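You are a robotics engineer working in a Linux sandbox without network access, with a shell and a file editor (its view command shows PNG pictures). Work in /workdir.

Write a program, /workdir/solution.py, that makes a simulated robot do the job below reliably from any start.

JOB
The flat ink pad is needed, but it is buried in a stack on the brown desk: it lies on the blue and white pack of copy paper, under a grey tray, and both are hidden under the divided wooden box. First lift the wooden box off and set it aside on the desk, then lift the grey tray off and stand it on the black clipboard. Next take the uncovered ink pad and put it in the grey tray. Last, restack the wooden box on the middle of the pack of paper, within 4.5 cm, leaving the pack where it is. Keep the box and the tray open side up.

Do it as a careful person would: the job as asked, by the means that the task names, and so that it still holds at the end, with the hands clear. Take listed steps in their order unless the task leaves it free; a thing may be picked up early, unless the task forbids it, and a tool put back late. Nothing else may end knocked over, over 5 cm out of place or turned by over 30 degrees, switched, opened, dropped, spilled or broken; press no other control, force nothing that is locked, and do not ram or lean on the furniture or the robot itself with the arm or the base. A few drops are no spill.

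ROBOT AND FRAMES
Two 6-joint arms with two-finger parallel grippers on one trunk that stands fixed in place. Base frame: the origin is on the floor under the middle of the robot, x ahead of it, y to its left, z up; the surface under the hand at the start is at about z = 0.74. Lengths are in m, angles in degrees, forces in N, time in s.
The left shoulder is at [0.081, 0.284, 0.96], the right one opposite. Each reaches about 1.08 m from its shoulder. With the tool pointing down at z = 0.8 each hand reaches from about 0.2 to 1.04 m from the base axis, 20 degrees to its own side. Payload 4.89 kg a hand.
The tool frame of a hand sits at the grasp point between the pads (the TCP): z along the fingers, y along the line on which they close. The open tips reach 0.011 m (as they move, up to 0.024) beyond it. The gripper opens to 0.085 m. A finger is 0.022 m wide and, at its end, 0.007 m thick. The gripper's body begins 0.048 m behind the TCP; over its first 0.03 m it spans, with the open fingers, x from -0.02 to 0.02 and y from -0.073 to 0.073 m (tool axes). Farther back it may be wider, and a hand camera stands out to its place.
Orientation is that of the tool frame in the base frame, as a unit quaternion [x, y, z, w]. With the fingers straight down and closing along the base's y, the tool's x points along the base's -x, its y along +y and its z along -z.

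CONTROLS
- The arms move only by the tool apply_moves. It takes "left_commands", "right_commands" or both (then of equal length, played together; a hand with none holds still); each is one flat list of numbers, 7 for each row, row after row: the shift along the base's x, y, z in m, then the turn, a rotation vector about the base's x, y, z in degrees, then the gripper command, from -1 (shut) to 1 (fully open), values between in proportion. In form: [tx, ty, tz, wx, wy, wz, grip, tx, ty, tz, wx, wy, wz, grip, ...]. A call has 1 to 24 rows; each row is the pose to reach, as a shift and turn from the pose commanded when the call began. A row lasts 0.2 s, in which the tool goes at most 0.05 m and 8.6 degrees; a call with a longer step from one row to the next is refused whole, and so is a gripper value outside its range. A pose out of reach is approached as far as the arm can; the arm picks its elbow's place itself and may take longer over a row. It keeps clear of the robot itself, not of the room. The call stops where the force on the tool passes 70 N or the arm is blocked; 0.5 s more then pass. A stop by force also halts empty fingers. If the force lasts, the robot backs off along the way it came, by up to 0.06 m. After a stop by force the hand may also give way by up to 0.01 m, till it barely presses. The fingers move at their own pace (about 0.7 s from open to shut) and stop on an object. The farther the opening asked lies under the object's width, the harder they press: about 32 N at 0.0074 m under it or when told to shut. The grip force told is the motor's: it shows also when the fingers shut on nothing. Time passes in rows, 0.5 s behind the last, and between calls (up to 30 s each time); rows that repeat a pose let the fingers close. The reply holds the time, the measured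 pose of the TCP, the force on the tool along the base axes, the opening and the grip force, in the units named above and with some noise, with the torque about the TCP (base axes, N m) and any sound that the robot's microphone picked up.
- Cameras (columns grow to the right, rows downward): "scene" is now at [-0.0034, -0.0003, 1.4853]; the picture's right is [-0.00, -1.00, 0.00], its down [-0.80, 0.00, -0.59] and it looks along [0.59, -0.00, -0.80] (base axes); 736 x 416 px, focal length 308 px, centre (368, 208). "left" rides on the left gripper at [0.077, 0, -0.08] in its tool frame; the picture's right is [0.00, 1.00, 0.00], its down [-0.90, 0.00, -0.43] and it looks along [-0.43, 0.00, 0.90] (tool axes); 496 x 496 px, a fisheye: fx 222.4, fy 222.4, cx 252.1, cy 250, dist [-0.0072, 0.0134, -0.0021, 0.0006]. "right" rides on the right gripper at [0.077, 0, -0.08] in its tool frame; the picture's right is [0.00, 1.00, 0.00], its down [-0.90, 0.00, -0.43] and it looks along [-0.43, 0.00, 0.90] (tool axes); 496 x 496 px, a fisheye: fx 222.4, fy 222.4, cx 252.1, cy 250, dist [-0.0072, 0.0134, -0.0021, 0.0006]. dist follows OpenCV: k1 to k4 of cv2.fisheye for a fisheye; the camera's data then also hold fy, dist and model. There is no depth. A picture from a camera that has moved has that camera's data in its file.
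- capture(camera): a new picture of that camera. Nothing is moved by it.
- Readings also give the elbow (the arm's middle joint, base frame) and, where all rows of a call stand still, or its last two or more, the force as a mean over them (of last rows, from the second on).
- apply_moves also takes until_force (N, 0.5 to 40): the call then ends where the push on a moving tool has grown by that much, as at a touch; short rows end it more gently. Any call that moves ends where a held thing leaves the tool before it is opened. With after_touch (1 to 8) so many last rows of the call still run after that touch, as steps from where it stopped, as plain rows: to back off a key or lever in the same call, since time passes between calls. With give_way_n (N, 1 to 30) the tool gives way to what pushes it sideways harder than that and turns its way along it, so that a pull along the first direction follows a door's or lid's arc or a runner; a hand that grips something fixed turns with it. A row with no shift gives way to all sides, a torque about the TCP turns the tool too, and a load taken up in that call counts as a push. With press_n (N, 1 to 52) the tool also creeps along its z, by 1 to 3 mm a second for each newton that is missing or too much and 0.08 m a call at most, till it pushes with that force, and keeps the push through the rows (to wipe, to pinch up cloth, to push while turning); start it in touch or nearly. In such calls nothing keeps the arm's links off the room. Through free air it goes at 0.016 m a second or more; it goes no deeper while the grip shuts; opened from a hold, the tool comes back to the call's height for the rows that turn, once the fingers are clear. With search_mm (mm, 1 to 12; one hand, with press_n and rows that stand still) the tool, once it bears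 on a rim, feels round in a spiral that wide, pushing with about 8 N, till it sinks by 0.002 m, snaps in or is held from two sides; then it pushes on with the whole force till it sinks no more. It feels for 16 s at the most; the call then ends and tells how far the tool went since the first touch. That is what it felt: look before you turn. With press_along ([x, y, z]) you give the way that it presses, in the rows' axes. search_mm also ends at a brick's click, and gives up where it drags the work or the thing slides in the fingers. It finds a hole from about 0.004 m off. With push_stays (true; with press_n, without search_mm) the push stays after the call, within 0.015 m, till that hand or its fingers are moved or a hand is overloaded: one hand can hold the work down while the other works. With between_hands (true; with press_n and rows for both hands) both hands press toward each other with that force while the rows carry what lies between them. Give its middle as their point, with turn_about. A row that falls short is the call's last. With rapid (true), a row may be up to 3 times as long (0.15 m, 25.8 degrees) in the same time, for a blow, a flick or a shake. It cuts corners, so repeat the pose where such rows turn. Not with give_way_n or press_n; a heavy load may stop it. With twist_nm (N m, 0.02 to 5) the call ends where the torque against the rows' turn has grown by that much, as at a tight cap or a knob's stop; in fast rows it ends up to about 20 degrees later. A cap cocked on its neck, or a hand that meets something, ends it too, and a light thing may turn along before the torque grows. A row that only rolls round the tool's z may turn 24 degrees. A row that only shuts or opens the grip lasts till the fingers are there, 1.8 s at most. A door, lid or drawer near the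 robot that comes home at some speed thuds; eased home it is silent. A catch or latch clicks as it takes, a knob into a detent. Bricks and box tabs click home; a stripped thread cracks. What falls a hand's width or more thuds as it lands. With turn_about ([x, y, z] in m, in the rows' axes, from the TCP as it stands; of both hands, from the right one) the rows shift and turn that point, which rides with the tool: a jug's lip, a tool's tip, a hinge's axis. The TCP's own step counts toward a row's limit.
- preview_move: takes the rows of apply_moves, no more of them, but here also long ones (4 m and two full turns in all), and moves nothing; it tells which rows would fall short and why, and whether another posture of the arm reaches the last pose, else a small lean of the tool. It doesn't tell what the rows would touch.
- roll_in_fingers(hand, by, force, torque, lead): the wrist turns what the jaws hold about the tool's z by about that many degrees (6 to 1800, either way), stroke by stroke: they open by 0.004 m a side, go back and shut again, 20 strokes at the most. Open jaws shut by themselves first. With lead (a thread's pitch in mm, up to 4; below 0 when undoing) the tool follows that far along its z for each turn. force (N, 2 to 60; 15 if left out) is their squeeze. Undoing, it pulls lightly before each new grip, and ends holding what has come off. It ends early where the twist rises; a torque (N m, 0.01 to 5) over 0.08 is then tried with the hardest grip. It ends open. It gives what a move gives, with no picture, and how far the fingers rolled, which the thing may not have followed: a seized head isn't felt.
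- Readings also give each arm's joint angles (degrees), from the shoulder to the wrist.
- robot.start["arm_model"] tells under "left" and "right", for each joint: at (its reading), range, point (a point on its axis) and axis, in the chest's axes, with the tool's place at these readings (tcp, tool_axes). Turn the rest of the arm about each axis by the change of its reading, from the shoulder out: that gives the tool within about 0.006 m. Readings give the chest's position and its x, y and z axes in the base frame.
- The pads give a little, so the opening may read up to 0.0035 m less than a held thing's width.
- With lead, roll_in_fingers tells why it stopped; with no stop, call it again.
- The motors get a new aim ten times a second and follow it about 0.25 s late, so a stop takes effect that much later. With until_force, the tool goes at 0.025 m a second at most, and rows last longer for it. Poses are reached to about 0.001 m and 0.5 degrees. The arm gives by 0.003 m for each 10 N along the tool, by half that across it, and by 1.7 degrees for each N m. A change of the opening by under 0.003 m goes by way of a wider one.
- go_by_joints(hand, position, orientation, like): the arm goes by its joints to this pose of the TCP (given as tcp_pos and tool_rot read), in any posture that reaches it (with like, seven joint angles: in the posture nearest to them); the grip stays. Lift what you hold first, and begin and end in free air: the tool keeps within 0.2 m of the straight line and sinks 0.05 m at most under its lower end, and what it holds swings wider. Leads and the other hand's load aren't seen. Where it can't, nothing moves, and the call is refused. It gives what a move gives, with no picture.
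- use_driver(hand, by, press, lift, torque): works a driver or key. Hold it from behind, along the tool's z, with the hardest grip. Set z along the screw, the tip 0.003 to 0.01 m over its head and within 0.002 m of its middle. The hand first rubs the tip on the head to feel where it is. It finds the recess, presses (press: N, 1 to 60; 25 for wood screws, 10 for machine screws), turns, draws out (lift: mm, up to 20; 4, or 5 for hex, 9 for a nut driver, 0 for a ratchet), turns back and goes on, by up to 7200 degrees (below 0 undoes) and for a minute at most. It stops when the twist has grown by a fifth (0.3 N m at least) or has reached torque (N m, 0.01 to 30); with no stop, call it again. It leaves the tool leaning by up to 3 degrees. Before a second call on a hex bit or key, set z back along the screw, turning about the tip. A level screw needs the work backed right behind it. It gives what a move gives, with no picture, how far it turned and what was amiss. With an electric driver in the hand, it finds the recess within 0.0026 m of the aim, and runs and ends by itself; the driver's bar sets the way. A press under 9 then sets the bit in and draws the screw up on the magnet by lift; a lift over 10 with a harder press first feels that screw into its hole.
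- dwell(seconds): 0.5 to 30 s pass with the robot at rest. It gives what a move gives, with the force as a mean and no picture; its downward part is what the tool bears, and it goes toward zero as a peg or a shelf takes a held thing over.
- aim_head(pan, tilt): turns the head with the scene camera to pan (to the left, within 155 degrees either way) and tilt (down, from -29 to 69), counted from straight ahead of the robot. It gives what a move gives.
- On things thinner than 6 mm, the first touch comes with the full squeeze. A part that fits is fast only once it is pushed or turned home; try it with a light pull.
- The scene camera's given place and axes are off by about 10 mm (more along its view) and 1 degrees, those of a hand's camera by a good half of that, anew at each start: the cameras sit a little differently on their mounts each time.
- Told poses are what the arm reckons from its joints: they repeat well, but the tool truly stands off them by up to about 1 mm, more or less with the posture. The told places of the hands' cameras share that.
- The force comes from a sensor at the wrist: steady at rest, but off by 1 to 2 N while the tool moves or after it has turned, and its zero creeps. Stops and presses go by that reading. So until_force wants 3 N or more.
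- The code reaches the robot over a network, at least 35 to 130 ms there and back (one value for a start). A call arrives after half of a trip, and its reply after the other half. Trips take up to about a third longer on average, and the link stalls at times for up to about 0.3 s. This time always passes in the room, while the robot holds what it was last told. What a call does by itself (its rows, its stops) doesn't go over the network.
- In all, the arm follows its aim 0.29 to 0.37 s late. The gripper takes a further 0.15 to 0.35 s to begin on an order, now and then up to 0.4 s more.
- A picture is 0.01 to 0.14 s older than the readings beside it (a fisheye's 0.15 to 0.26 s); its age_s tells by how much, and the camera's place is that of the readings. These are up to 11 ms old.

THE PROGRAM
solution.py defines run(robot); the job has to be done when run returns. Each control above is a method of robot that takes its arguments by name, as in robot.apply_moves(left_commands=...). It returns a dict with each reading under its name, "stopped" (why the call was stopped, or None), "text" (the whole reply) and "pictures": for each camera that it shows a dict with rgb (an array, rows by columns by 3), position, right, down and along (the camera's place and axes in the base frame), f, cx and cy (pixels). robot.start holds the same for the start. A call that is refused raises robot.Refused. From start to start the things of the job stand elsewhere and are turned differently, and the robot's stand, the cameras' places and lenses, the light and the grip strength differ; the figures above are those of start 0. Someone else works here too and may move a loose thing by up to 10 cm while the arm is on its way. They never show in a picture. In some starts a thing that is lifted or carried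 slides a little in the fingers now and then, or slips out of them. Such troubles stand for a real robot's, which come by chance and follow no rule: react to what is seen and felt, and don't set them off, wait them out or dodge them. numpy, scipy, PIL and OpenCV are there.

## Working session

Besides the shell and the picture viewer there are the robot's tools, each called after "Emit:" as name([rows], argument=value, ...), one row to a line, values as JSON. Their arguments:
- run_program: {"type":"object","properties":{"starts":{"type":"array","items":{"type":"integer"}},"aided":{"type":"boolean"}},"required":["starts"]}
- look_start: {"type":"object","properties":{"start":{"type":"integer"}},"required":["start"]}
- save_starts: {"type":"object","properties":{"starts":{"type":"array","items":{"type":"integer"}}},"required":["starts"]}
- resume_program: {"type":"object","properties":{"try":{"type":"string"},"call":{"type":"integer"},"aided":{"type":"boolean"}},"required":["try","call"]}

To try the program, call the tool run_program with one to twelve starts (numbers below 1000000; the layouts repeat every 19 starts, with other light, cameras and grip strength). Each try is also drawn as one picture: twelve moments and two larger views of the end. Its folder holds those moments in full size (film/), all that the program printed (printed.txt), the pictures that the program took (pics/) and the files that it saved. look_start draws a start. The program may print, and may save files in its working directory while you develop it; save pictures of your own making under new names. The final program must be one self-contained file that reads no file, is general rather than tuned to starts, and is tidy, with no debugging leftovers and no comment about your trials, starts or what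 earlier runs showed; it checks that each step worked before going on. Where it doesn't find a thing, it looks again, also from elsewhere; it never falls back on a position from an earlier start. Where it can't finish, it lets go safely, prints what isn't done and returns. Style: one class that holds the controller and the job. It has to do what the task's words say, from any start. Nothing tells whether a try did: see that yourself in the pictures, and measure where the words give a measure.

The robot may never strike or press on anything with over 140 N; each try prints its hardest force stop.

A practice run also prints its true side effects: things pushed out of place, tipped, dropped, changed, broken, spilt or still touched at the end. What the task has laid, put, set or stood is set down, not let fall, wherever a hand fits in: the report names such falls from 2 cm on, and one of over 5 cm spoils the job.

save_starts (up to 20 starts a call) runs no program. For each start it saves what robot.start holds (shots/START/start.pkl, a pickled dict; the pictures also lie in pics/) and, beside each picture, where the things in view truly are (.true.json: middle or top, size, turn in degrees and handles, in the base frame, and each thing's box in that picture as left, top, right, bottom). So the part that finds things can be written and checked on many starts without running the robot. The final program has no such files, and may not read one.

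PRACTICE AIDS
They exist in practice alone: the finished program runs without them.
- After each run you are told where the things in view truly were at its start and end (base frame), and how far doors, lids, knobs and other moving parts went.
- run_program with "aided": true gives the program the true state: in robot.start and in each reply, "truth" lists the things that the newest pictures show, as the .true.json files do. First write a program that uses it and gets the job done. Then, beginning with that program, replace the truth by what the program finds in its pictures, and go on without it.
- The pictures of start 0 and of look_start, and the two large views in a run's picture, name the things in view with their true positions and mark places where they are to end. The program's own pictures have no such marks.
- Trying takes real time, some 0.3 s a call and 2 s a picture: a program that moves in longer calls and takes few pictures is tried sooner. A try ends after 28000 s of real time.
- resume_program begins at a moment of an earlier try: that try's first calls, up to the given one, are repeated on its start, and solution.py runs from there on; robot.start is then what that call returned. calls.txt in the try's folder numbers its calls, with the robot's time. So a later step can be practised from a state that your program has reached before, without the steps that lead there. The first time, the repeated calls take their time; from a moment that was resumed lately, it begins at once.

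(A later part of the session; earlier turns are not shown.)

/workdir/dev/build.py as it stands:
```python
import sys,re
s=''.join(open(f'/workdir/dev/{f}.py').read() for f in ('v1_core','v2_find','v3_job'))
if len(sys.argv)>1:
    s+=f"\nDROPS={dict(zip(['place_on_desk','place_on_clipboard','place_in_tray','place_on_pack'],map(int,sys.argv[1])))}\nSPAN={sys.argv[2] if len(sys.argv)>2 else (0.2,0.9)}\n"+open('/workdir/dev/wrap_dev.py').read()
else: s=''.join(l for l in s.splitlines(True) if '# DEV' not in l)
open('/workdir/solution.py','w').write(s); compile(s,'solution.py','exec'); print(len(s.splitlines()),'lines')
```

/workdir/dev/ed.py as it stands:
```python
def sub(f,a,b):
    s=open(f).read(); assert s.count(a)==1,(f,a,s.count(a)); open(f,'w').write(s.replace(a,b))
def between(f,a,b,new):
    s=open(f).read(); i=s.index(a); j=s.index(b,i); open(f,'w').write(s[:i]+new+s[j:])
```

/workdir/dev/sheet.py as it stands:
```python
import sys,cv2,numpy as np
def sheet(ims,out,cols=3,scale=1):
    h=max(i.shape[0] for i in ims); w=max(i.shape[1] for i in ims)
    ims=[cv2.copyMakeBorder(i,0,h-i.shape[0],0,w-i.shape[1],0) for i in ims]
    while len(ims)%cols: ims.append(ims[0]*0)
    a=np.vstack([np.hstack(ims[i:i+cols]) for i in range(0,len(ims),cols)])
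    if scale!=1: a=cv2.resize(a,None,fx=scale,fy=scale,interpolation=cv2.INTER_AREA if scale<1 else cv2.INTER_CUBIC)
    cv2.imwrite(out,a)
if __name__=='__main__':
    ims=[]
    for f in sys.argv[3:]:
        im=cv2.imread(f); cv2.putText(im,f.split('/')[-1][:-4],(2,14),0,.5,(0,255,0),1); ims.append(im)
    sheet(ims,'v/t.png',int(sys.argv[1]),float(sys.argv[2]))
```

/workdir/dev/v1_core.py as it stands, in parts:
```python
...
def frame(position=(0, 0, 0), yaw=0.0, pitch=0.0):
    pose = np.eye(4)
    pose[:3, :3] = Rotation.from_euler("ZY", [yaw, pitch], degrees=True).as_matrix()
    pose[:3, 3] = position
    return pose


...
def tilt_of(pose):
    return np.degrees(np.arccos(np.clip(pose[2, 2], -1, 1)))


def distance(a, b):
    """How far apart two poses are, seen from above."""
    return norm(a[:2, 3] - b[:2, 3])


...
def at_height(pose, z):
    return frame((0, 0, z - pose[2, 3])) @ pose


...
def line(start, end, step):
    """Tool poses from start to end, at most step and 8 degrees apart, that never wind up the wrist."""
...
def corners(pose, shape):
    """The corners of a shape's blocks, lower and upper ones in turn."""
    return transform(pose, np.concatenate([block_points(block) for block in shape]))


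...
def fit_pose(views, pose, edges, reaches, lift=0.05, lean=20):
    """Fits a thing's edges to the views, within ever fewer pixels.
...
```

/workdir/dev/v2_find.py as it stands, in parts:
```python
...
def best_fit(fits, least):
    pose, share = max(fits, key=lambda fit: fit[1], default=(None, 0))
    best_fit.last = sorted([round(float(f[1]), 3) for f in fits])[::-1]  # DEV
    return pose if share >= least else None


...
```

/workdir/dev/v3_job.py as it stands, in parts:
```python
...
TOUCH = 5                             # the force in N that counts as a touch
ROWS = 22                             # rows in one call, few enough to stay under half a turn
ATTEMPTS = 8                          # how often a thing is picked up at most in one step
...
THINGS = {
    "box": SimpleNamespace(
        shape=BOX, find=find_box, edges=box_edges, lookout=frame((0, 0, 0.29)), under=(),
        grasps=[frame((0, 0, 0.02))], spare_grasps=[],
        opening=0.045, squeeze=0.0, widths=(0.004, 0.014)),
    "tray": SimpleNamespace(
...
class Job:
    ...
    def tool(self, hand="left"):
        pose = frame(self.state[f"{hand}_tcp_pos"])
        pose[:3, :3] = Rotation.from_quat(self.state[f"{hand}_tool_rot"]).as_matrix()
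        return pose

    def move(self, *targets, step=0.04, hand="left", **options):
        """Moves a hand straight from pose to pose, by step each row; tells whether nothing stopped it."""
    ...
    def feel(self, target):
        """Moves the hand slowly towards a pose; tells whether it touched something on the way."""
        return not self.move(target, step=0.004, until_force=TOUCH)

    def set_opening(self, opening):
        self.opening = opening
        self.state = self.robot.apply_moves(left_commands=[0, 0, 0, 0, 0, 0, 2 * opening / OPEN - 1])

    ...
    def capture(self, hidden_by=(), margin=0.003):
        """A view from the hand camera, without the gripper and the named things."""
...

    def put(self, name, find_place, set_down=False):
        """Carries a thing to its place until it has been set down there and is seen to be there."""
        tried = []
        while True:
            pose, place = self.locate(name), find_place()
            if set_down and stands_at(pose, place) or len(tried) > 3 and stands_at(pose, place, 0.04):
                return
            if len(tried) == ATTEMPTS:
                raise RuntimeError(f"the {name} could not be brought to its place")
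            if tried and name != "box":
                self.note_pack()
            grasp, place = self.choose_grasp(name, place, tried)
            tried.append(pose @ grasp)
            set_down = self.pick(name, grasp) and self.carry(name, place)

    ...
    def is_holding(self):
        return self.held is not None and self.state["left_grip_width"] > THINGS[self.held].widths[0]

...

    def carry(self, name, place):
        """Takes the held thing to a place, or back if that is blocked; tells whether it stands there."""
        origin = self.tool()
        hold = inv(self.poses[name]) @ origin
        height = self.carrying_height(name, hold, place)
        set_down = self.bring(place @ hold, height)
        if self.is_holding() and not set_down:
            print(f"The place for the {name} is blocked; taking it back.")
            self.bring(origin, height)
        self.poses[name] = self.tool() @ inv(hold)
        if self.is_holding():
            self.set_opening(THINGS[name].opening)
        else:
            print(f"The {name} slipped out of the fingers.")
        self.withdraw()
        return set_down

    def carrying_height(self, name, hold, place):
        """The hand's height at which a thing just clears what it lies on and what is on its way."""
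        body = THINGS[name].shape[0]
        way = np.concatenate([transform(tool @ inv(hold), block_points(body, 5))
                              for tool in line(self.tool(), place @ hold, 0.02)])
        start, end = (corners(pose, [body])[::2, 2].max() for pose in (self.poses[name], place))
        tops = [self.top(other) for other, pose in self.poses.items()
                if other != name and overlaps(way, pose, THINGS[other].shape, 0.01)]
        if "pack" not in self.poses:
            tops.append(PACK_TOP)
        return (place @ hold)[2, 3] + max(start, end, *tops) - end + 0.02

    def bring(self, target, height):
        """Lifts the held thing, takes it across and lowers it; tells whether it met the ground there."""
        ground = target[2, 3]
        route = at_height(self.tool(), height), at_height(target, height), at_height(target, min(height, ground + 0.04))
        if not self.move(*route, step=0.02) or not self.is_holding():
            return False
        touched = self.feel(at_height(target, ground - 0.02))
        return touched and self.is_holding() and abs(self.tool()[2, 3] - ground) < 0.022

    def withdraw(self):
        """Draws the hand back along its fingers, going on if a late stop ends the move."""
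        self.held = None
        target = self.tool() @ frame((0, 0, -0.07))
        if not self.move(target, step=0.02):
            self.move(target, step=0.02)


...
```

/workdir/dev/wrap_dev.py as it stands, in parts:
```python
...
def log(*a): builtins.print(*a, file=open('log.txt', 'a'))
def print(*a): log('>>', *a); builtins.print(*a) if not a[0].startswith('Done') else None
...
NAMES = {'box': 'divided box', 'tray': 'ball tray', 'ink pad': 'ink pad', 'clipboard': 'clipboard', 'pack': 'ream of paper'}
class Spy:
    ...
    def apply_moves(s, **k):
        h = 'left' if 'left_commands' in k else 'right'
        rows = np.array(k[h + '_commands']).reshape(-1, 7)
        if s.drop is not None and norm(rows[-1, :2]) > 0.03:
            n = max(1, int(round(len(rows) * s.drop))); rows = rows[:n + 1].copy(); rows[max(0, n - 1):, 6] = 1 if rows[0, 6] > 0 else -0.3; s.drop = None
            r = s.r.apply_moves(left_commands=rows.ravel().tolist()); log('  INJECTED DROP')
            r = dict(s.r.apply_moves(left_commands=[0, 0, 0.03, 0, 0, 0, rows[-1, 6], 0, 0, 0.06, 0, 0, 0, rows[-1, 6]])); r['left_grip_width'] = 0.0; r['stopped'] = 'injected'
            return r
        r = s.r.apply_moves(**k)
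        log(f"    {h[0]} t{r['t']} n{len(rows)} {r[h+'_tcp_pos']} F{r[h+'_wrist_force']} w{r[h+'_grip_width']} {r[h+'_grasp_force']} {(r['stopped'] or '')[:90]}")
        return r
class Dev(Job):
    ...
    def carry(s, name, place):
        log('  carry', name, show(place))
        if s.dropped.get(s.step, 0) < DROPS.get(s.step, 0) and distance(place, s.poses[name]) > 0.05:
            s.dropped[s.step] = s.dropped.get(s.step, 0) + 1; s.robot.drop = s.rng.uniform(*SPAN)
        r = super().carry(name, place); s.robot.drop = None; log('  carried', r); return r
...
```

View /workdir/runs/019_start21/film.png

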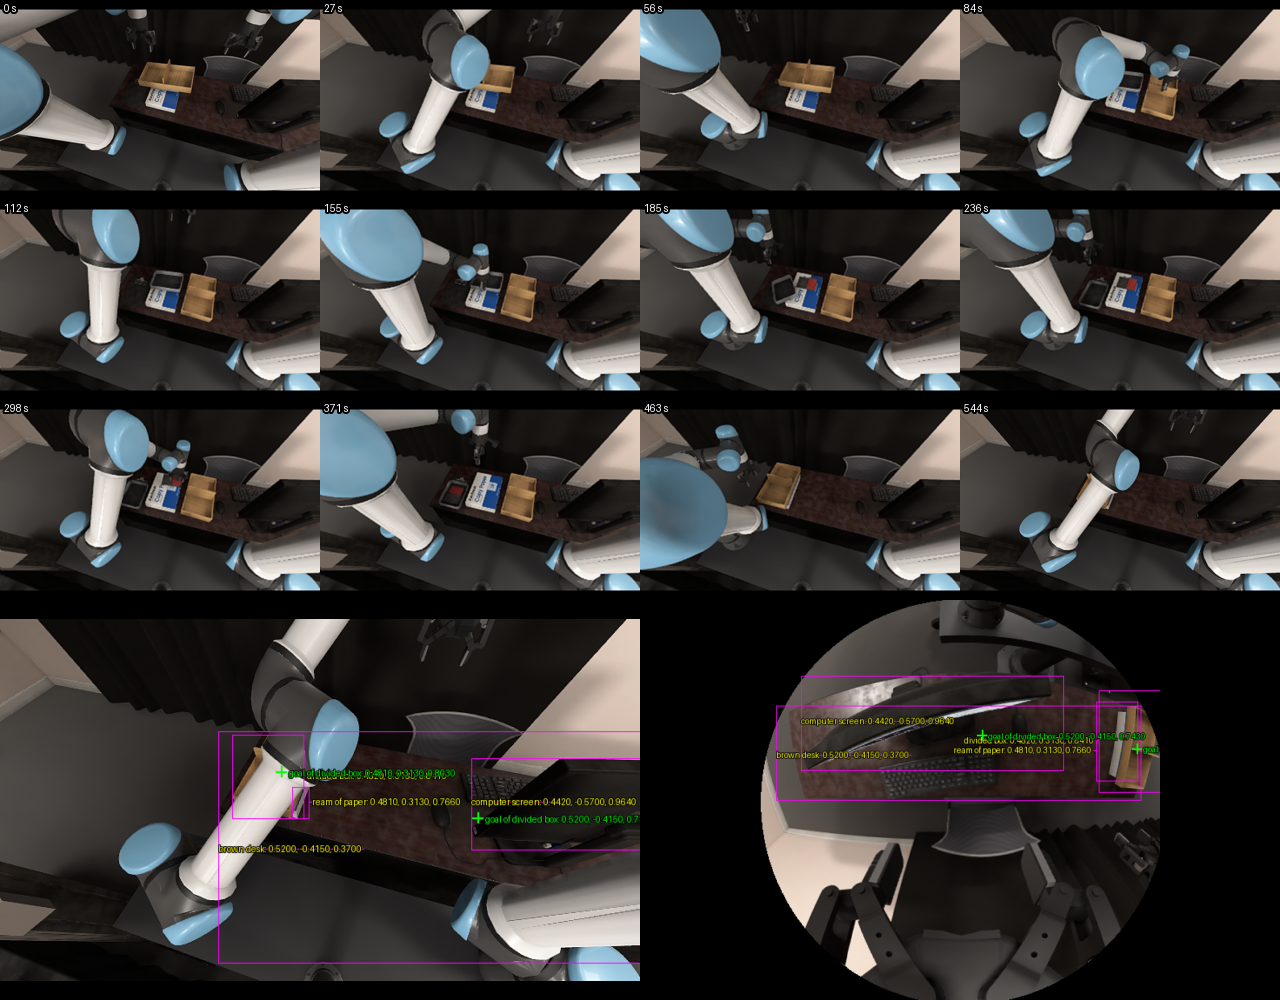

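```bash
cd /workdir; grep -n -E ' (386|388|393|394)\.' runs/019_start21/calls.txt | cut -c1-200; head -3 runs/019_start21/calls.txt | cut -c1-200; grep -B2 -A4 'carry box' runs/019_start21/log.txt | head -8 | cut -c1-150
python3 - <<'EOF'
import re,glob
for f in sorted(glob.glob('/workdir/runs/01[5-9]*/log.txt')):
    L=open(f).read().splitlines(); out=[]
    for i,l in enumerate(L):
        m=re.match(r'  carry (\w+ ?\w*) \[\s*(\S+)\s+(\S+)\s+([\d.]+)',l)
        if m:
            j=i
            while not L[j].startswith('  carried'): j+=1
            if 'True' in L[j]:
                z=float(re.search(r'\[\S+, \S+, (\S+)\]',L[j-3]).group(1))
                ref={'box':0.809 if float(m.group(4))<0.82 else 0.861,'tray':0.7755,'ink pad':0.7675}[m.group(1).strip()]
                out.append(f"{m.group(1)[:4]} {1e3*(z-ref):.0f}")
    print(f.split('/')[-2],out)
EOF
```

```text
228:228 386.4 s apply_moves
229:229 388.6 s apply_moves
230:230 393.0 s apply_moves
231:231 394.3 s apply_moves
1 3.4 s apply_moves
2 5.6 s apply_moves
3 6.7 s dwell
    l t77.0 n18 [0.5559, 0.1378, 0.9123] F[-0.6, 0.3, -0.2] w0.0452 0.2 
    l t79.2 n1 [0.5559, 0.1379, 0.9124] F[-0.5, 0.2, -0.1] w0.0079 30.3 
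  carry box [ 0.5312 -0.1227  0.789 ] yaw -93.0 tilt 0.0
    l t84.4 n22 [0.5317, -0.1219, 0.8497] F[4.5, 1.4, -6.8] w0.0079 30.3 
    l t87.1 n16 [0.5312, -0.1222, 0.8184] F[-0.1, 0.4, -4.1] w0.0079 30.7 stopped in row 11 (left hand): the force on the tool changed by as much as w
    l t88.7 n1 [0.5312, -0.1223, 0.8184] F[0.0, -0.1, 0.1] w0.0448 0.1 
    l t90.3 n4 [0.531, -0.122, 0.8886] F[0.1, -0.2, -0.8] w0.0448 0.1 
--
015_start19 ['box 1', 'tray -0']
015_start5 ['box 1', 'tray 2']
016_start12 ['box 8', 'tray 4', 'ink  0', 'box 8']
016_start27 ['box 0', 'tray -2', 'ink  1', 'box 0']
016_start5 ['box 1', 'tray 1', 'ink  1', 'box 1']
017_start1 []
017_start13 ['box 0']
017_start16 ['box 0', 'tray 2', 'ink  1', 'box 1']
017_start3 ['box -1', 'tray 6', 'ink  10', 'box 0']
017_start6 []
017_start9 ['box 6', 'tray 0', 'ink  3', 'box 0']
018_start10 ['box 1', 'tray 2', 'ink  -1', 'box 1']
018_start14 ['box 1', 'tray 6', 'ink  3', 'box 1']
018_start15 ['box -2', 'tray -1', 'ink  -0', 'box -1']
018_start18 ['box -1', 'tray 4', 'ink  1', 'box -2']
018_start4 ['box 1', 'tray 5', 'ink  2', 'box 1']
018_start7 ['box 1', 'tray 1']
019_start11 ['box -1', 'tray 2', 'ink  9', 'box 1']
019_start17 ['box 5', 'tray -0', 'ink  7', 'box 4']
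019_start20 ['box -1', 'tray 2', 'ink  2', 'box -0']
019_start21 ['box 9', 'tray -1', 'ink  4', 'box 20', 'box 3']
019_start24 ['box 1', 'tray -3', 'ink  2', 'box 2']
019_start25 ['box 3', 'tray 3', 'ink  2', 'box 4']
019_start7 ['box 1', 'tray -2', 'ink  0', 'box 5']
019_start8 ['box -1', 'tray -1', 'ink  1', 'box -2']
```

```bash
cd /workdir; cat > solution.py <<'EOF'
import numpy as np
def run(robot):
    def tell(tag, r):
        t = robot.capture(camera="left").get('truth') or []
        t = t.get('things', []) if isinstance(t, dict) else t
        print(tag, r['t'], r['left_tcp_pos'], r['left_wrist_force'], r['left_moment'], r['left_grip_width'], [(x['centre'], x['tilt'], x['yaw']) for x in t if x['name'] == 'divided box'])
    tell('start', robot.start)
    r = robot.apply_moves(left_commands=np.ravel([[0, 0, 0.018 * i, 0, 0, 0, -1] for i in range(1, 5)]).tolist())
    tell('lift', r)
    for k in range(3):
        r = robot.apply_moves(left_commands=np.ravel([[0, 0, 0.018 * i, 0, 0, 0, -1] for i in range(1, 3)]).tolist())
        tell('more', r)
    for k in range(6):
        r = robot.apply_moves(left_commands=np.ravel([[0, 0.02 * i * (-1) ** k, 0, 0, 0, 0, -1] for i in range(1, 8)]).tolist())
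        tell('across', r)
EOF
```

```text
(no output)
```

Emit:
resume_program(try="019_start21", call=229, aided=true)

```text
start 21: the program ran to its end; ended at 408 s after 21 calls; force stops 0; side effects: cube box is still touched; picture: runs/020_start21/film.png
truly, at the start (base frame, m): divided box middle [0.555, 0.137, 0.892], turned 0.0 degrees; brown desk middle [0.52, -0.415, 0.37], turned -90.0 degrees; ball tray middle [0.55, 0.132, 0.825], turned 0.0 degrees; clipboard middle [0.451, 0.347, 0.746], turned 0.0 degrees; ream of paper middle [0.5, 0.13, 0.766], turned 0.0 degrees; computer mouse middle [0.479, -0.278, 0.758], turned -78.0 degrees; clipboard clip middle [0.552, 0.347, 0.751], turned to -0.0 degrees (shut 0.0, open 30.0); computer power button middle [0.427, -0.385, 0.817], slid to -0.0 (shut 0.0, open 0.003); computer screen middle [0.442, -0.57, 0.964], turned to -0.2 degrees (shut 0.0, open 12.0)
truly, at the end (base frame, m): divided box middle [0.53, -0.122, 0.923], turned 87.0 degrees; brown desk middle [0.52, -0.415, 0.37], turned -90.0 degrees; ball tray middle [0.416, 0.347, 0.761], turned -90.0 degrees; clipboard middle [0.452, 0.347, 0.746], turned 0.0 degrees; ink pad middle [0.414, 0.348, 0.757], turned 90.0 degrees; ream of paper middle [0.5, 0.13, 0.766], turned 0.0 degrees; computer mouse middle [0.479, -0.278, 0.758], turned -78.0 degrees; computer power button middle [0.427, -0.385, 0.817], slid to -0.0 (shut 0.0, open 0.003); computer screen middle [0.442, -0.57, 0.964], turned to -0.2 degrees (shut 0.0, open 12.0); mouse cord middle [0.358, -0.41, 0.751]
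truly, parts that move: clipboard clip turns from 0 (shut) to 30 (open) degrees: -0 at the start, -0 to -0 on the way, -0 at the end; computer power button slides from 0 (shut) to 3 (open) mm: -0 at the start, -0 to -0 on the way, -0 at the end; computer screen turns from 0 (shut) to 12 (open) degrees: -0.2 at the start, -0.2 to -0.2 on the way, -0.2 at the end
start 388.6 [0.531, -0.1227, 0.8111] [0.2, 0.0, 0.9] [0.3, 0.02, 0.07] 0.0079 [([0.53, -0.122, 0.789], 0, 87.0)]
lift 390.3 [0.5307, -0.123, 0.8824] [-0.3, 0.0, -6.8] [-0.01, -0.04, -0.02] 0.0079 [([0.53, -0.122, 0.818], 0, 87.0)]
more 391.6 [0.5305, -0.1229, 0.9187] [0.1, 0.0, -6.6] [0.0, 0.03, -0.03] 0.0079 [([0.53, -0.122, 0.854], 0, 87.0)]
more 392.8 [0.5306, -0.1227, 0.9547] [0.0, -0.1, -6.7] [0.0, 0.01, 0.0] 0.0079 [([0.53, -0.122, 0.89], 0, 87.0)]
more 394.1 [0.5305, -0.1225, 0.9908] [-0.1, -0.3, -6.8] [0.03, 0.0, -0.01] 0.0079 [([0.53, -0.121, 0.926], 0, 87.0)]
across 396.3 [0.5309, 0.0173, 0.9906] [0.3, -0.4, -6.4] [0.06, 0.02, 0.0] 0.0079 [([0.53, 0.019, 0.926], 0, 87.0)]
across 398.6 [0.5307, -0.1232, 0.9906] [0.2, -0.2, -6.8] [0.02, 0.03, 0.01] 0.0079 [([0.53, -0.122, 0.926], 0, 87.0)]
across 400.9 [0.5305, 0.0173, 0.9906] [0.3, -1.2, -6.2] [0.17, 0.04, 0.01] 0.0079 [([0.53, 0.019, 0.926], 0, 87.0)]
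across 403.1 [0.5308, -0.123, 0.9905] [0.0, 0.6, -6.4] [-0.1, 0.01, 0.0] 0.0079 [([0.53, -0.122, 0.926], 0, 87.0)]
across 405.4 [0.5308, 0.0168, 0.9905] [-0.2, -0.3, -6.0] [0.06, -0.04, -0.01] 0.0079 [([0.53, 0.018, 0.923], 0, 87.0)]
across 407.7 [0.5308, -0.1231, 0.9904] [-0.3, -0.1, -6.7] [0.0, -0.05, 0.0] 0.0079 [([0.53, -0.122, 0.922], 0, 87.0)]
```

```bash
cd /workdir; grep -B3 -h 'left the tool' runs/015_start19/log.txt runs/01[34]*/log.txt runs/017*/log.txt 2>/dev/null | cut -c1-140 | head -40; grep -l 'left the tool' runs/*/printed.txt; grep -B2 -h 'left the tool' runs/01[02]*/printed.txt runs/00*/printed.txt | cut -c1-170 | head -50
```

```text
  carry tray [0.4748 0.3864 0.7627] yaw 93.8 tilt 0.1
    l t199.3 n3 [0.6322, 0.1344, 0.8769] F[-0.1, 0.2, -0.5] w0.0 36.5 
>> The tray slipped out of the fingers.
    l t200.1 n4 [0.6326, 0.1345, 0.877] F[0.2, 0.0, 0.1] w0.0 35.9 stopped in row 1 (left hand): the held thing left the tool; the commanded
--
    l t253.5 n1 [0.6356, 0.1323, 0.8351] F[0.1, 0.0, 1.2] w0.0029 40.4 
  carry tray [0.475  0.3865 0.7625] yaw 93.8 tilt 0.1
    l t254.9 n3 [0.636, 0.1323, 0.8774] F[-0.2, 0.4, -1.5] w0.0029 40.0 
    l t257.4 n20 [0.5981, 0.2096, 0.8777] F[1.3, 0.2, 0.1] w0.0 36.3 stopped in row 10 (left hand): the held thing left the tool; the comman
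--
left t 101.5 pos [0.5503, 0.0947, 0.8298] err [-0.0003 -0.0002  0.0002] F [0.0, 0.4, -0.1] M [-0.04, 0.05, -0.02] w 0.0853 0.1 None []
left t 103.1 pos [0.5502, 0.0942, 0.8126] err [-0.0002  0.0003 -0.0006] F [-0.2, 0.6, 0.0] M [-0.04, -0.02, 0.0] w 0.0853 0.0 None []
left t 104.4 pos [0.5502, 0.0938, 0.8148] err [ 0.      0.0004 -0.0022] F [-0.5, -1.0, 5.7] M [0.28, 0.08, -0.01] w 0.0744 4.3 None []
left t 107.2 pos [0.5497, 0.0952, 0.8185] err [ 0.0003 -0.0007  0.0055] F [-0.1, 0.1, -0.1] M [-0.02, 0.01, 0.01] w 0.0733 0.1 stopped in ro
runs/005_start0/printed.txt
runs/009_start0/printed.txt
runs/010_start12/printed.txt
runs/010_start2/printed.txt
left t 91.2 pos [0.55, 0.0934, 0.8167] err [ 0.      0.0004 -0.0013] F [-0.4, 0.1, 2.5] M [0.03, -0.03, -0.01] w 0.0724 30.8 None []
left t 92.6 pos [0.5499, 0.0937, 0.8588] err [ 0.0001 -0.0003  0.0012] F [-0.2, -0.1, -1.4] M [0.0, -0.03, -0.02] w 0.0724 31.0 None []
left t 94.8 pos [0.5776, 0.3222, 0.861] err [ 0.0103  0.0766 -0.001 ] F [-0.3, 1.3, -0.4] M [-0.26, -0.03, 0.06] w 0.0 24.2 stopped in row 8 (left hand): the held thing l
--
left t 108.6 pos [0.5593, 0.1817, 0.8159] err [-0.0001  0.     -0.0001] F [0.1, 0.3, -0.4] M [-0.04, 0.02, 0.01] w 0.0847 0.1 None []
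left t 110.7 pos [0.5593, 0.1818, 0.8164] err [ 0.     -0.0001 -0.0005] F [0.3, 0.9, 2.5] M [-0.12, 0.08, 0.0] w 0.0724 30.0 None []
left t 113.0 pos [0.5591, 0.1819, 0.8594] err [ 0.0002 -0.0001  0.0006] F [0.3, 0.2, -0.2] M [-0.03, 0.05, -0.02] w 0.0 25.3 stopped in row 3 (left hand): the held thing 
--
left t 89.9 pos [0.5502, 0.0941, 0.8162] err [ 0.      0.     -0.0009] F [-0.4, 0.9, 2.2] M [-0.08, 0.0, -0.03] w 0.0723 28.2 None []
left t 91.2 pos [0.5502, 0.0943, 0.8592] err [ 0.     -0.0002  0.0008] F [-0.3, 0.3, -1.2] M [-0.06, -0.02, -0.01] w 0.0723 27.6 None []
left t 94.6 pos [0.3752, 0.3464, 0.8601] err [-0.0012  0.0016 -0.0001] F [1.4, -1.3, 4.1] M [0.21, 0.27, 0.11] w 0.0 23.1 stopped in row 12 (left hand): the held thing le
--
left t 43.6 pos [0.4707, 0.1331, 0.8797] err [ 0.0001 -0.0001 -0.0008] F [-0.6, 0.3, -0.2] M [-0.06, -0.06, -0.01] w 0.0 25.8 None []
[-0.75, 0.15, 0.0]
left t 46.0 pos [0.4706, 0.133, 0.8793] err [0.0001 0.0001 0.    ] F [0.1, 0.2, -0.2] M [-0.02, 0.03, 0.02] w 0.0 25.6 stopped in row 1 (left hand): the held thing left t
--
left t 43.0 pos [0.4711, 0.1332, 0.8395] err [ 0.     -0.0001 -0.0001] F [-0.6, 0.5, 0.3] M [-0.05, -0.04, 0.07] w 0.0029 27.4 None []
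left t 44.7 pos [0.4715, 0.1331, 0.8797] err [-0.0004  0.0001 -0.0002] F [-0.5, 1.0, -0.4] M [-0.17, -0.08, -0.01] w 0.0 26.0 None []
left t 45.5 pos [0.4714, 0.1329, 0.8798] err [0.011  0.1751 0.0002] F [0.2, 0.7, -0.7] M [-0.11, 0.04, -0.01] w 0.0 26.2 stopped in row 2 (left hand): the held thing left
```

```bash
cd /workdir; ls runs/020_start21/pics | head -30; python3 dev/sheet.py 3 0.9 $(ls runs/020_start21/pics/*left.png | tail -11 | head -3)
```

```text
266_left.json
266_left.png
269_left.json
269_left.png
271_left.json
271_left.png
273_left.json
273_left.png
275_left.json
275_left.png
277_left.json
277_left.png
279_left.json
279_left.png
281_left.json
281_left.png
283_left.json
283_left.png
285_left.json
285_left.png
287_left.json
287_left.png
```

View /workdir/v/t.png

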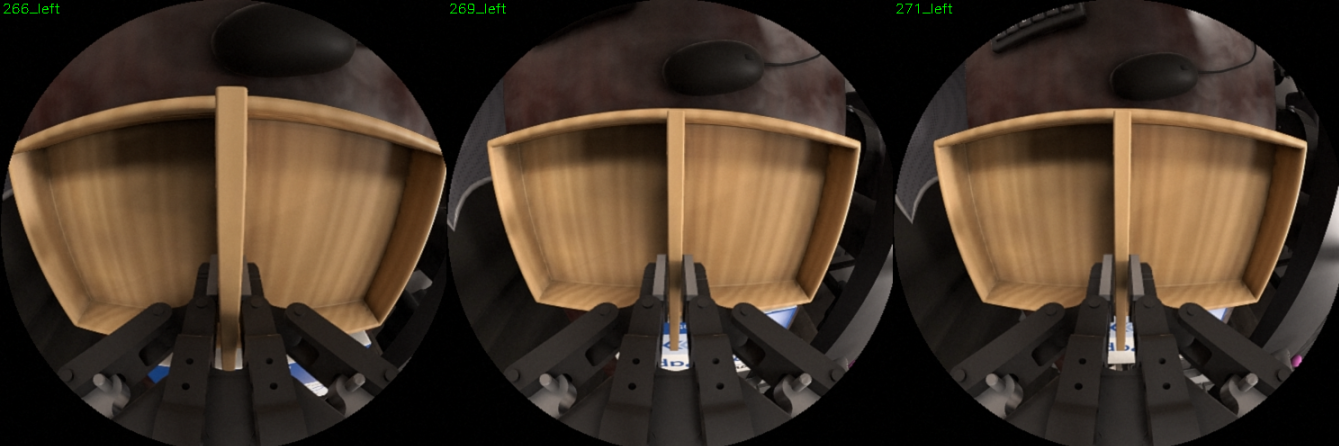

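```bash
cd /workdir/dev; python3 - <<'EOF'
from ed import *
J='v3_job.py'
between(J,'    def carry(','    def carrying_height','''    def carry(self, name, place):
        """Takes the held thing to a place, or else back; tells whether it stands at the place."""
        origin = self.tool()
        hold = inv(self.poses[name]) @ origin
        height = self.carrying_height(name, hold, place)
        self.move(at_height(origin, height), step=0.015)
        sag = self.measure_sag(hold)
        set_down = sag <= MOST_SAG and self.bring(place @ hold, height, hold, sag)
        if self.is_holding() and not set_down:
            print(f"The {name} has slid in the fingers or is blocked; putting it back.")
            self.bring(origin, height, hold, self.measure_sag(hold))
        self.poses[name] = self.tool() @ inv(hold)
        if self.is_holding():
            self.set_opening(THINGS[name].opening)
        else:
            print(f"The {name} slipped out of the fingers.")
        self.withdraw()
        return set_down

''')
sub(J,'- end + 0.02\n','- end + 0.025\n')
between(J,'    def bring(','    def withdraw(','''    def measure_sag(self, hold):
        """How much lower the held thing hangs than it was gripped; the most allowed if that is not seen."""
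        thing, gripped = THINGS[self.held], self.tool() @ inv(hold)
        view = self.capture()
        pose = best_fit([fit_pose([view], frame((0, 0, -slide)) @ gripped, thing.edges, (16, 8, 4, 2.5), 0.01, 5)
                         for slide in (0, 0.015, 0.03, 0.045)], 0.6)
        if pose is None:
            return MOST_SAG
        return max(0, corners(gripped, thing.shape)[:, 2].min() - corners(pose, thing.shape)[:, 2].min())

    def bring(self, target, height, hold, sag):
        """Feels its way across in stages and lowers the thing; tells whether it met the ground there.

        The hand goes higher where the thing has sagged or catches on something.
        """
        for _ in range(12):
            if not self.is_holding():
                break
            if self.tool()[2, 3] < height + sag - 0.008 and distance(self.tool(), target) > 0.005:
                self.move(at_height(self.tool(), height + sag), step=0.015)
            way = line(self.tool(), at_height(target, self.tool()[2, 3]), 0.02)
            if self.feel(way[:4][-1]):
                height += 0.02
            elif len(way) <= 4 and self.is_holding():
                touched = self.feel(frame((0, 0, -0.02)) @ target)
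                return touched and self.is_holding() and self.tool()[2, 3] - sag - target[2, 3] < 0.02
            sag = self.measure_sag(hold)
        return False

''')
sub(J,'ROWS = 22 ','MOST_SAG = 0.02                       # a thing that sags more as it is lifted is gripped anew\nROWS = 22 ')
W='wrap_dev.py'
between(W,'        if s.drop is not None and','        r = s.r.apply_moves(**k)','''        if s.drop is not None and norm(rows[-1, :2]) < s.drop: s.drop -= norm(rows[-1, :2])
        elif s.drop is not None:
            n = max(1, int(len(rows) * s.drop / norm(rows[-1, :2]))); rows = rows[:n + 1].copy(); g = rows[0, 6]; rows[-1:, 6] = 1 if g > 0 else -0.3; s.drop = None
            r = s.r.apply_moves(left_commands=rows.ravel().tolist()); log('  INJECTED DROP')
            s.r.apply_moves(left_commands=[0, 0, 0.02, 0, 0, 0, rows[-1, 6], 0, 0, 0.04, 0, 0, 0, rows[-1, 6]])
            r = dict(s.r.apply_moves(left_commands=[0, 0, 0, 0, 0, 0, g])); r['stopped'] = 'injected'
            return r
''')
sub(W,'s.rng.uniform(*SPAN)','s.rng.uniform(*SPAN) * distance(place, s.poses[name])')
sub(W,'    def put(s','''    def measure_sag(s, hold):
        G = s.tool() @ inv(hold); r = super().measure_sag(hold); t = s.robot.truth.get(NAMES[s.held])
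        log('  sag', s.held, len(s.shots) - 1, f'{r*1e3:.1f}', best_fit.last, t and f"true {((t['centre']-G[:3,3])*1e3).round(1)} tilt {t['tilt']} ({tilt_of(G):.1f})"); s.events.append(('sag', s.held, [len(s.shots) - 1], G)); return r
    def put(s''')
EOF
python3 build.py 0000
```

```text
1004 lines
```

Emit:
run_program(starts=[21,12,0,63], aided=true)

```text
start 21: the program ran to its end; ended at 434 s after 253 calls; force stops 0; side effects: none; picture: runs/021_start21/film.png
truly, at the start (base frame, m): divided box middle [0.555, 0.137, 0.892], turned 0.0 degrees; brown desk middle [0.52, -0.415, 0.37], turned -90.0 degrees; ball tray middle [0.55, 0.132, 0.825], turned 0.0 degrees; clipboard middle [0.451, 0.347, 0.746], turned 0.0 degrees; ream of paper middle [0.5, 0.13, 0.766], turned 0.0 degrees; computer mouse middle [0.479, -0.278, 0.758], turned -78.0 degrees; clipboard clip middle [0.552, 0.347, 0.751], turned to -0.0 degrees (shut 0.0, open 30.0); computer power button middle [0.427, -0.385, 0.817], slid to -0.0 (shut 0.0, open 0.003); computer screen middle [0.442, -0.57, 0.964], turned to -0.2 degrees (shut 0.0, open 12.0)
truly, at the end (base frame, m): divided box middle [0.5, 0.13, 0.841], turned 90.0 degrees; brown desk middle [0.52, -0.415, 0.37], turned -90.0 degrees; ball tray middle [0.413, 0.346, 0.761], turned -89.0 degrees; clipboard middle [0.451, 0.347, 0.746], turned 0.0 degrees; ink pad middle [0.412, 0.345, 0.757], turned -89.0 degrees; ream of paper middle [0.5, 0.13, 0.766], turned 0.0 degrees; computer screen middle [0.442, -0.57, 0.964], turned to -0.2 degrees (shut 0.0, open 12.0)
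truly, parts that move: clipboard clip turns from 0 (shut) to 30 (open) degrees: -0 at the start, -0 to -0 on the way, -0 at the end; computer power button slides from 0 (shut) to 3 (open) mm: -0 at the start, -0 to -0 on the way, -0 at the end; computer screen turns from 0 (shut) to 12 (open) degrees: -0.2 at the start, -0.2 to -0.2 on the way, -0.2 at the end
The job is done.

start 12: the program ran to its end; ended at 488 s after 287 calls; force stops 0; side effects: ink pad was let fall 4 cm into its place; picture: runs/021_start12/film.png
truly, at the start (base frame, m): divided box middle [0.555, 0.137, 0.892], turned 0.0 degrees; brown desk middle [0.52, -0.415, 0.37], turned -90.0 degrees; ball tray middle [0.55, 0.132, 0.825], turned 0.0 degrees; clipboard middle [0.585, 0.396, 0.746], turned -144.0 degrees; ream of paper middle [0.5, 0.13, 0.766], turned 0.0 degrees; clipboard clip middle [0.502, 0.337, 0.751], turned to -0.0 degrees (shut 0.0, open 30.0); computer mouse middle [0.479, -0.278, 0.758], turned -78.0 degrees; computer power button middle [0.427, -0.385, 0.817], slid to -0.0 (shut 0.0, open 0.003); computer screen middle [0.442, -0.57, 0.964], turned to -0.2 degrees (shut 0.0, open 12.0)
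truly, at the end (base frame, m): divided box middle [0.501, 0.13, 0.841], turned 90.0 degrees; brown desk middle [0.52, -0.415, 0.37], turned -90.0 degrees; ball tray middle [0.611, 0.42, 0.761], turned -55.0 degrees; clipboard middle [0.585, 0.396, 0.746], turned -144.0 degrees; ink pad middle [0.613, 0.421, 0.757], turned -54.0 degrees; ream of paper middle [0.5, 0.13, 0.766], turned 0.0 degrees; computer screen middle [0.442, -0.57, 0.964], turned to -0.2 degrees (shut 0.0, open 12.0)
truly, parts that move: clipboard clip turns from 0 (shut) to 30 (open) degrees: -0 at the start, -0 to -0 on the way, -0 at the end; computer power button slides from 0 (shut) to 3 (open) mm: -0 at the start, -0 to -0 on the way, -0 at the end; computer screen turns from 0 (shut) to 12 (open) degrees: -0.2 at the start, -0.2 to -0.2 on the way, -0.2 at the end
The ink pad slipped out of the fingers.
The job is done.

start 0: the program ran to its end; ended at 509 s after 308 calls; force stops 0; side effects: none; picture: runs/021_start0/film.png
truly, at the start (base frame, m): divided box middle [0.555, 0.137, 0.892], turned 0.0 degrees; brown desk middle [0.52, -0.415, 0.37], turned -90.0 degrees; ball tray middle [0.55, 0.132, 0.825], turned 0.0 degrees; clipboard middle [0.437, 0.384, 0.746], turned -176.0 degrees; ream of paper middle [0.5, 0.13, 0.766], turned 0.0 degrees; computer mouse middle [0.479, -0.278, 0.758], turned -78.0 degrees; computer power button middle [0.427, -0.385, 0.817], slid to -0.0 (shut 0.0, open 0.003); clipboard clip middle [0.336, 0.377, 0.751], turned to -0.0 degrees (shut 0.0, open 30.0)
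truly, at the end (base frame, m): divided box middle [0.5, 0.129, 0.841], turned 90.0 degrees; brown desk middle [0.52, -0.415, 0.37], turned -90.0 degrees; ball tray middle [0.473, 0.384, 0.761], turned -87.0 degrees; clipboard middle [0.437, 0.384, 0.746], turned -176.0 degrees; ink pad middle [0.477, 0.385, 0.757], turned -87.0 degrees; ream of paper middle [0.5, 0.13, 0.766], turned 0.0 degrees; computer screen middle [0.442, -0.57, 0.964], turned to -0.2 degrees (shut 0.0, open 12.0); clipboard clip middle [0.336, 0.377, 0.751], turned to -0.0 degrees (shut 0.0, open 30.0)
truly, parts that move: computer power button slides from 0 (shut) to 3 (open) mm: -0 at the start, -0 to -0 on the way, -0 at the end; clipboard clip turns from 0 (shut) to 30 (open) degrees: -0 at the start, -0 to -0 on the way, -0 at the end; computer screen turns from 0 (shut) to 12 (open) degrees: -0.2 at the start, -0.2 to -0.2 on the way, -0.2 at the end
The ink pad slipped out of the fingers.
The box slipped out of the fingers.
The job is done.

start 63: the program ran to its end; ended at 450 s after 265 calls; force stops 0; side effects: none; picture: runs/021_start63/film.png
truly, at the start (base frame, m): divided box middle [0.595, 0.313, 0.892], turned -180.0 degrees; brown desk middle [0.63, 0.865, 0.37], turned 90.0 degrees; clipboard middle [0.679, 0.02, 0.746], turned -173.0 degrees; ream of paper middle [0.65, 0.32, 0.766], turned 180.0 degrees; clipboard clip middle [0.579, 0.008, 0.751], turned to -0.0 degrees (shut 0.0, open 30.0); computer mouse middle [0.671, 0.728, 0.758], turned 102.0 degrees
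truly, at the end (base frame, m): divided box middle [0.651, 0.319, 0.841], turned -90.0 degrees; brown desk middle [0.63, 0.865, 0.37], turned 90.0 degrees; ball tray middle [0.718, 0.026, 0.761], turned 97.0 degrees; clipboard middle [0.679, 0.02, 0.746], turned -173.0 degrees; ink pad middle [0.717, 0.026, 0.757], turned 97.0 degrees; ream of paper middle [0.65, 0.32, 0.766], turned 180.0 degrees; clipboard clip middle [0.579, 0.008, 0.751], turned to -0.0 degrees (shut 0.0, open 30.0)
truly, parts that move: clipboard clip turns from 0 (shut) to 30 (open) degrees: -0 at the start, -0 to -0 on the way, -0 at the end; computer power button slides from 0 (shut) to 3 (open) mm: -0 at the start, -0 to -0 on the way, -0 at the end; computer screen turns from 0 (shut) to 12 (open) degrees: -0.2 at the start, -0.2 to -0.2 on the way, -0.2 at the end
The job is done.
```

```bash
cd /workdir; for f in runs/021*/log.txt; do echo $f; grep -E 'sag|carried|>>' $f | grep -v Done | cut -c1-130; done; sed -n '/carry box/,/carried/p' runs/021_start21/log.txt | cut -c1-130 | head -16
```

```text
runs/021_start0/log.txt
  sag box 15 20.0 [0.577, 0.572, 0.404, 0.342] true [-1.8 -0.1  0.3] tilt 6 (5.5)
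  sag box 16 20.0 [0.582, 0.58, 0.442, 0.272] true [-1.7 -0.5  0.1] tilt 4 (3.9)
  sag box 17 20.0 [0.513, 0.509, 0.362, 0.345] true [-0.6 -0.7  0.1] tilt 3 (2.6)
  sag box 18 20.0 [0.59, 0.553, 0.525, 0.282] true [-0.1 -1.2  0.4] tilt 1 (0.6)
  carried True
  sag tray 30 3.0 [0.64, 0.631, 0.556, 0.552] true [-0.6 -1.  -0.7] tilt 6 (6.6)
  sag tray 31 20.0 [0.581, 0.564, 0.552, 0.52] true [-0.9 -0.9 -0.4] tilt 5 (5.0)
  sag tray 32 1.7 [0.64, 0.623, 0.574, 0.566] true [-1.5 -0.8 -0.5] tilt 3 (3.6)
  sag tray 33 3.6 [0.631, 0.623, 0.571, 0.568] true [-1.8 -1.   0.1] tilt 2 (1.9)
  sag tray 34 2.4 [0.715, 0.715, 0.556, 0.552] true [-1.7 -0.  -0.3] tilt 0 (0.1)
  carried True
  sag ink pad 44 27.5 [1.0, 1.0, 1.0, 0.642] true [ -0.4   1.2 -24.9] tilt 0 (0.8)
>> The ink pad slipped out of the fingers.
  carried False
  sag ink pad 52 0.0 [0.602, 0.593, 0.26, 0.136] true [-0.2  2.6  3.2] tilt 0 (0.8)
  sag ink pad 53 0.4 [0.626, 0.61, 0.241, 0.163] true [0.9 2.6 2.2] tilt 0 (0.8)
  sag ink pad 54 1.3 [0.618, 0.61, 0.291, 0.161] true [1.9 2.2 1.8] tilt 1 (0.3)
  sag ink pad 55 0.2 [0.642, 0.642, 0.29, 0.16] true [2.5 1.2 1.9] tilt 0 (0.5)
  carried True
  sag box 65 72.6 [0.652, 0.355, 0.318, 0.0] true [  0.5   0.2 -78.3] tilt 0 (2.1)
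>> The box slipped out of the fingers.
  carried False
  sag box 71 0.0 [0.604, 0.603, 0.437, 0.203] true [-0.5 -1.4 -0.1] tilt 1 (2.5)
  sag box 72 4.5 [0.672, 0.655, 0.637, 0.382] true [-0.6 -1.2 -7.5] tilt 1 (2.0)
  sag box 73 7.0 [0.712, 0.69, 0.462, 0.358] true [-1.2 -0.8 -6.6] tilt 0 (1.1)
  sag box 74 15.9 [0.672, 0.66, 0.583, 0.408] true [-0.7 -1.1 -7.2] tilt 1 (0.4)
  carried True
>> The job is done.
runs/021_start12/log.txt
  sag box 15 4.9 [0.647, 0.637, 0.569, 0.397] true [-0.5 -0.1 -0.4] tilt 5 (5.4)
  sag box 16 0.0 [0.654, 0.632, 0.516, 0.507] true [-0.2  0.6 -0.1] tilt 4 (4.1)
  sag box 17 20.0 [0.586, 0.544, 0.483, 0.344] true [-0.   0.5 -0.9] tilt 2 (2.5)
  sag box 18 20.0 [0.563, 0.553, 0.289, 0.278] true [-0.  -0.6 -0.7] tilt 1 (1.1)
  carried True
  sag tray 32 1.8 [0.64, 0.556, 0.556, 0.552] true [ 0.2 -1.5  3. ] tilt 6 (7.0)
  sag tray 33 1.6 [0.699, 0.699, 0.556, 0.552] true [ 0.3 -1.9  3.3] tilt 4 (5.1)
  sag tray 34 2.2 [0.715, 0.715, 0.544, 0.54] true [-0.5 -1.8  3.6] tilt 2 (2.5)
  carried True
  sag ink pad 44 5.0 [0.862, 0.862, 0.854, 0.248] true [ 0.5  0.3 -3.3] tilt 2 (0.2)
  sag ink pad 45 5.2 [0.854, 0.846, 0.837, 0.161] true [ 0.2  0.8 -3.4] tilt 2 (0.6)
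  sag ink pad 46 7.0 [0.854, 0.854, 0.846, 0.166] true [-0.1  0.3 -4. ] tilt 2 (0.1)
  sag ink pad 47 7.3 [0.846, 0.837, 0.829, 0.162] true [ 0.4 -0.2 -3.4] tilt 2 (0.1)
  sag ink pad 48 70.5 [1.0, 0.52, 0.401, 0.22] true [ 14.1   8.8 -67.4] tilt 0 (0.2)
>> The ink pad slipped out of the fingers.
  carried False
  sag ink pad 56 1.2 [0.886, 0.886, 0.37, 0.221] true [0.2 0.1 0.4] tilt 0 (1.4)
  carried True
  sag box 66 12.6 [0.65, 0.647, 0.414, 0.397] true [ 0.1 -0.8 -2.9] tilt 0 (1.2)
  sag box 67 6.5 [0.647, 0.611, 0.435, 0.346] true [ 0.3 -1.3 -3.3] tilt 0 (1.1)
  sag box 68 16.7 [0.631, 0.63, 0.52, 0.362] true [ 0.8 -1.2 -2.8] tilt 0 (0.8)
  sag box 69 10.3 [0.675, 0.668, 0.431, 0.194] true [ 1.1 -0.5 -3.2] tilt 1 (0.2)
  carried True
>> The job is done.
runs/021_start21/log.txt
  sag box 15 6.3 [0.689, 0.682, 0.586, 0.392] true [ 0.7 -0.  -0.5] tilt 5 (5.6)
  sag box 16 0.0 [0.719, 0.71, 0.362, 0.245] true [-0.3  0.9 -2.7] tilt 4 (4.6)
  sag box 17 0.0 [0.684, 0.665, 0.399, 0.384] true [-0.   0.8 -2.8] tilt 2 (2.5)
  sag box 18 5.8 [0.707, 0.7, 0.414, 0.392] true [-0.9  1.2 -2.4] tilt 1 (1.0)
  carried True
  sag tray 30 2.2 [0.665, 0.665, 0.562, 0.562] true [-0.1 -0.1  0.4] tilt 6 (6.0)
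  sag tray 31 0.9 [0.783, 0.766, 0.605, 0.594] true [-1.3  0.3 -0.3] tilt 4 (4.0)
  sag tray 32 4.0 [0.631, 0.631, 0.571, 0.559] true [-1.2  0.1 -0.8] tilt 3 (2.6)
  sag tray 33 13.5 [0.842, 0.766, 0.574, 0.57] true [-1.5 -0.3 -7.3] tilt 1 (1.1)
  carried True
  sag ink pad 43 0.4 [0.894, 0.886, 0.409, 0.258] true [-0.1  0.3  2.3] tilt 0 (0.8)
  sag ink pad 44 0.1 [0.894, 0.894, 0.358, 0.3] true [ 0.  -0.2  1.5] tilt 0 (0.9)
  sag ink pad 45 0.4 [0.886, 0.886, 0.281, 0.263] true [ 0.4 -0.3  2. ] tilt 0 (0.4)
  sag ink pad 46 0.1 [0.886, 0.886, 0.382, 0.284] true [0.1 0.4 2.2] tilt 1 (0.4)
  carried True
  sag box 56 10.3 [0.706, 0.692, 0.403, 0.389] true [-1.   0.7 -1.5] tilt 0 (0.3)
  sag box 57 6.7 [0.657, 0.652, 0.423, 0.374] true [-1.1  0.2 -1.7] tilt 0 (0.5)
  sag box 58 15.1 [0.68, 0.662, 0.373, 0.369] true [-0.4  0.9 -1.2] tilt 0 (0.2)
  sag box 59 20.5 [0.668, 0.668, 0.434, 0.352] true [-0.8  1.2 -1.8] tilt 0 (0.3)
  carried True
>> The job is done.
runs/021_start63/log.txt
  sag box 15 8.9 [0.746, 0.746, 0.39, 0.385] true [ 0.4 -0.4 -2.4] tilt 6 (5.5)
  sag box 16 3.3 [0.738, 0.727, 0.598, 0.395] true [ 0.3  0.  -2.3] tilt 4 (3.8)
  sag box 17 0.0 [0.764, 0.764, 0.392, 0.37] true [-0.1 -0.5 -2.6] tilt 3 (2.5)
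  sag box 18 2.5 [0.764, 0.746, 0.377, 0.367] true [-0.2  0.1 -2.1] tilt 1 (1.1)
  carried True
  sag tray 32 0.0 [0.85, 0.85, 0.652, 0.523] true [ 0.2  1.5 -2.5] tilt 7 (7.4)
  sag tray 33 0.0 [0.842, 0.825, 0.569, 0.431] true [ 0.8  1.1 -3.7] tilt 5 (5.8)
  sag tray 34 0.0 [0.842, 0.833, 0.562, 0.519] true [ 0.5  1.1 -4. ] tilt 3 (3.9)
  sag tray 35 1.6 [0.808, 0.791, 0.557, 0.556] true [ 0.9 -0.1 -3.7] tilt 2 (2.6)
  sag tray 36 8.1 [0.875, 0.85, 0.556, 0.533] true [ 1.1  0.5 -9.9] tilt 0 (0.9)
  carried True
  sag ink pad 46 0.3 [0.756, 0.748, 0.748, 0.211] true [-0.1 -0.   0. ] tilt 0 (0.5)
  sag ink pad 47 3.7 [0.854, 0.837, 0.837, 0.23] true [0.2 0.2 0.2] tilt 0 (0.9)
  sag ink pad 48 0.0 [0.854, 0.854, 0.4, 0.229] true [-0.3 -0.6  0.7] tilt 0 (0.4)
  sag ink pad 49 2.9 [0.821, 0.805, 0.789, 0.234] true [-0.2  0.4  0.6] tilt 0 (0.4)
  sag ink pad 50 1.4 [0.846, 0.813, 0.813, 0.293] true [ 0.1  0.4 -0. ] tilt 1 (0.3)
  carried True
  sag box 60 16.2 [0.874, 0.829, 0.825, 0.39] true [-1.1 -0.6 -9.7] tilt 0 (0.3)
  sag box 61 19.7 [0.838, 0.817, 0.807, 0.289] true [ -0.1   0.1 -10.2] tilt 0 (0.3)
  sag box 62 10.5 [0.808, 0.807, 0.774, 0.373] true [  0.2  -0.7 -10. ] tilt 0 (0.3)
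  sag box 63 18.8 [0.85, 0.833, 0.808, 0.415] true [ -0.6   0.6 -10.1] tilt 0 (0.1)
  carried True
>> The job is done.
  carry box [ 0.5313 -0.1227  0.789 ] yaw -93.0 tilt 0.0
    l t80.7 n3 [0.5552, 0.1383, 0.9544] F[0.2, -0.1, -7.2] w0.0079 30.8 
  sag box 15 6.3 [0.689, 0.682, 0.586, 0.392] true [ 0.7 -0.  -0.5] tilt 5 (5.6)
    l t86.7 n19 [0.5485, 0.0639, 0.9546] F[1.2, 0.7, -5.8] w0.0079 30.5 
  sag box 16 0.0 [0.719, 0.71, 0.362, 0.245] true [-0.3  0.9 -2.7] tilt 4 (4.6)
    l t92.7 n19 [0.541, -0.0111, 0.9548] F[1.6, 1.0, -7.0] w0.0079 30.6 
  sag box 17 0.0 [0.684, 0.665, 0.399, 0.384] true [-0.   0.8 -2.8] tilt 2 (2.5)
    l t98.7 n19 [0.5342, -0.0851, 0.9544] F[1.1, 0.4, -6.0] w0.0079 30.6 
  sag box 18 5.8 [0.707, 0.7, 0.414, 0.392] true [-0.9  1.2 -2.4] tilt 1 (1.0)
    l t103.0 n10 [0.5319, -0.1229, 0.9547] F[0.8, 0.5, -5.6] w0.0079 30.3 
    l t108.2 n22 [0.5308, -0.1233, 0.868] F[-0.3, -0.3, -6.1] w0.0079 31.2 
    l t112.1 n20 [0.5309, -0.1232, 0.8117] F[0.2, 0.0, -4.2] w0.0079 30.2 stopped in row 17 (left hand): the force on the tool cha
    l t113.5 n1 [0.5309, -0.1232, 0.8117] F[0.2, 0.2, 0.1] w0.0448 0.1 
    l t115.0 n4 [0.5308, -0.1233, 0.8822] F[0.1, -0.4, -0.9] w0.0448 0.0 
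  carried True
  carry box [0.5002 0.1295 0.842 ] yaw 89.9 tilt 0.1
```

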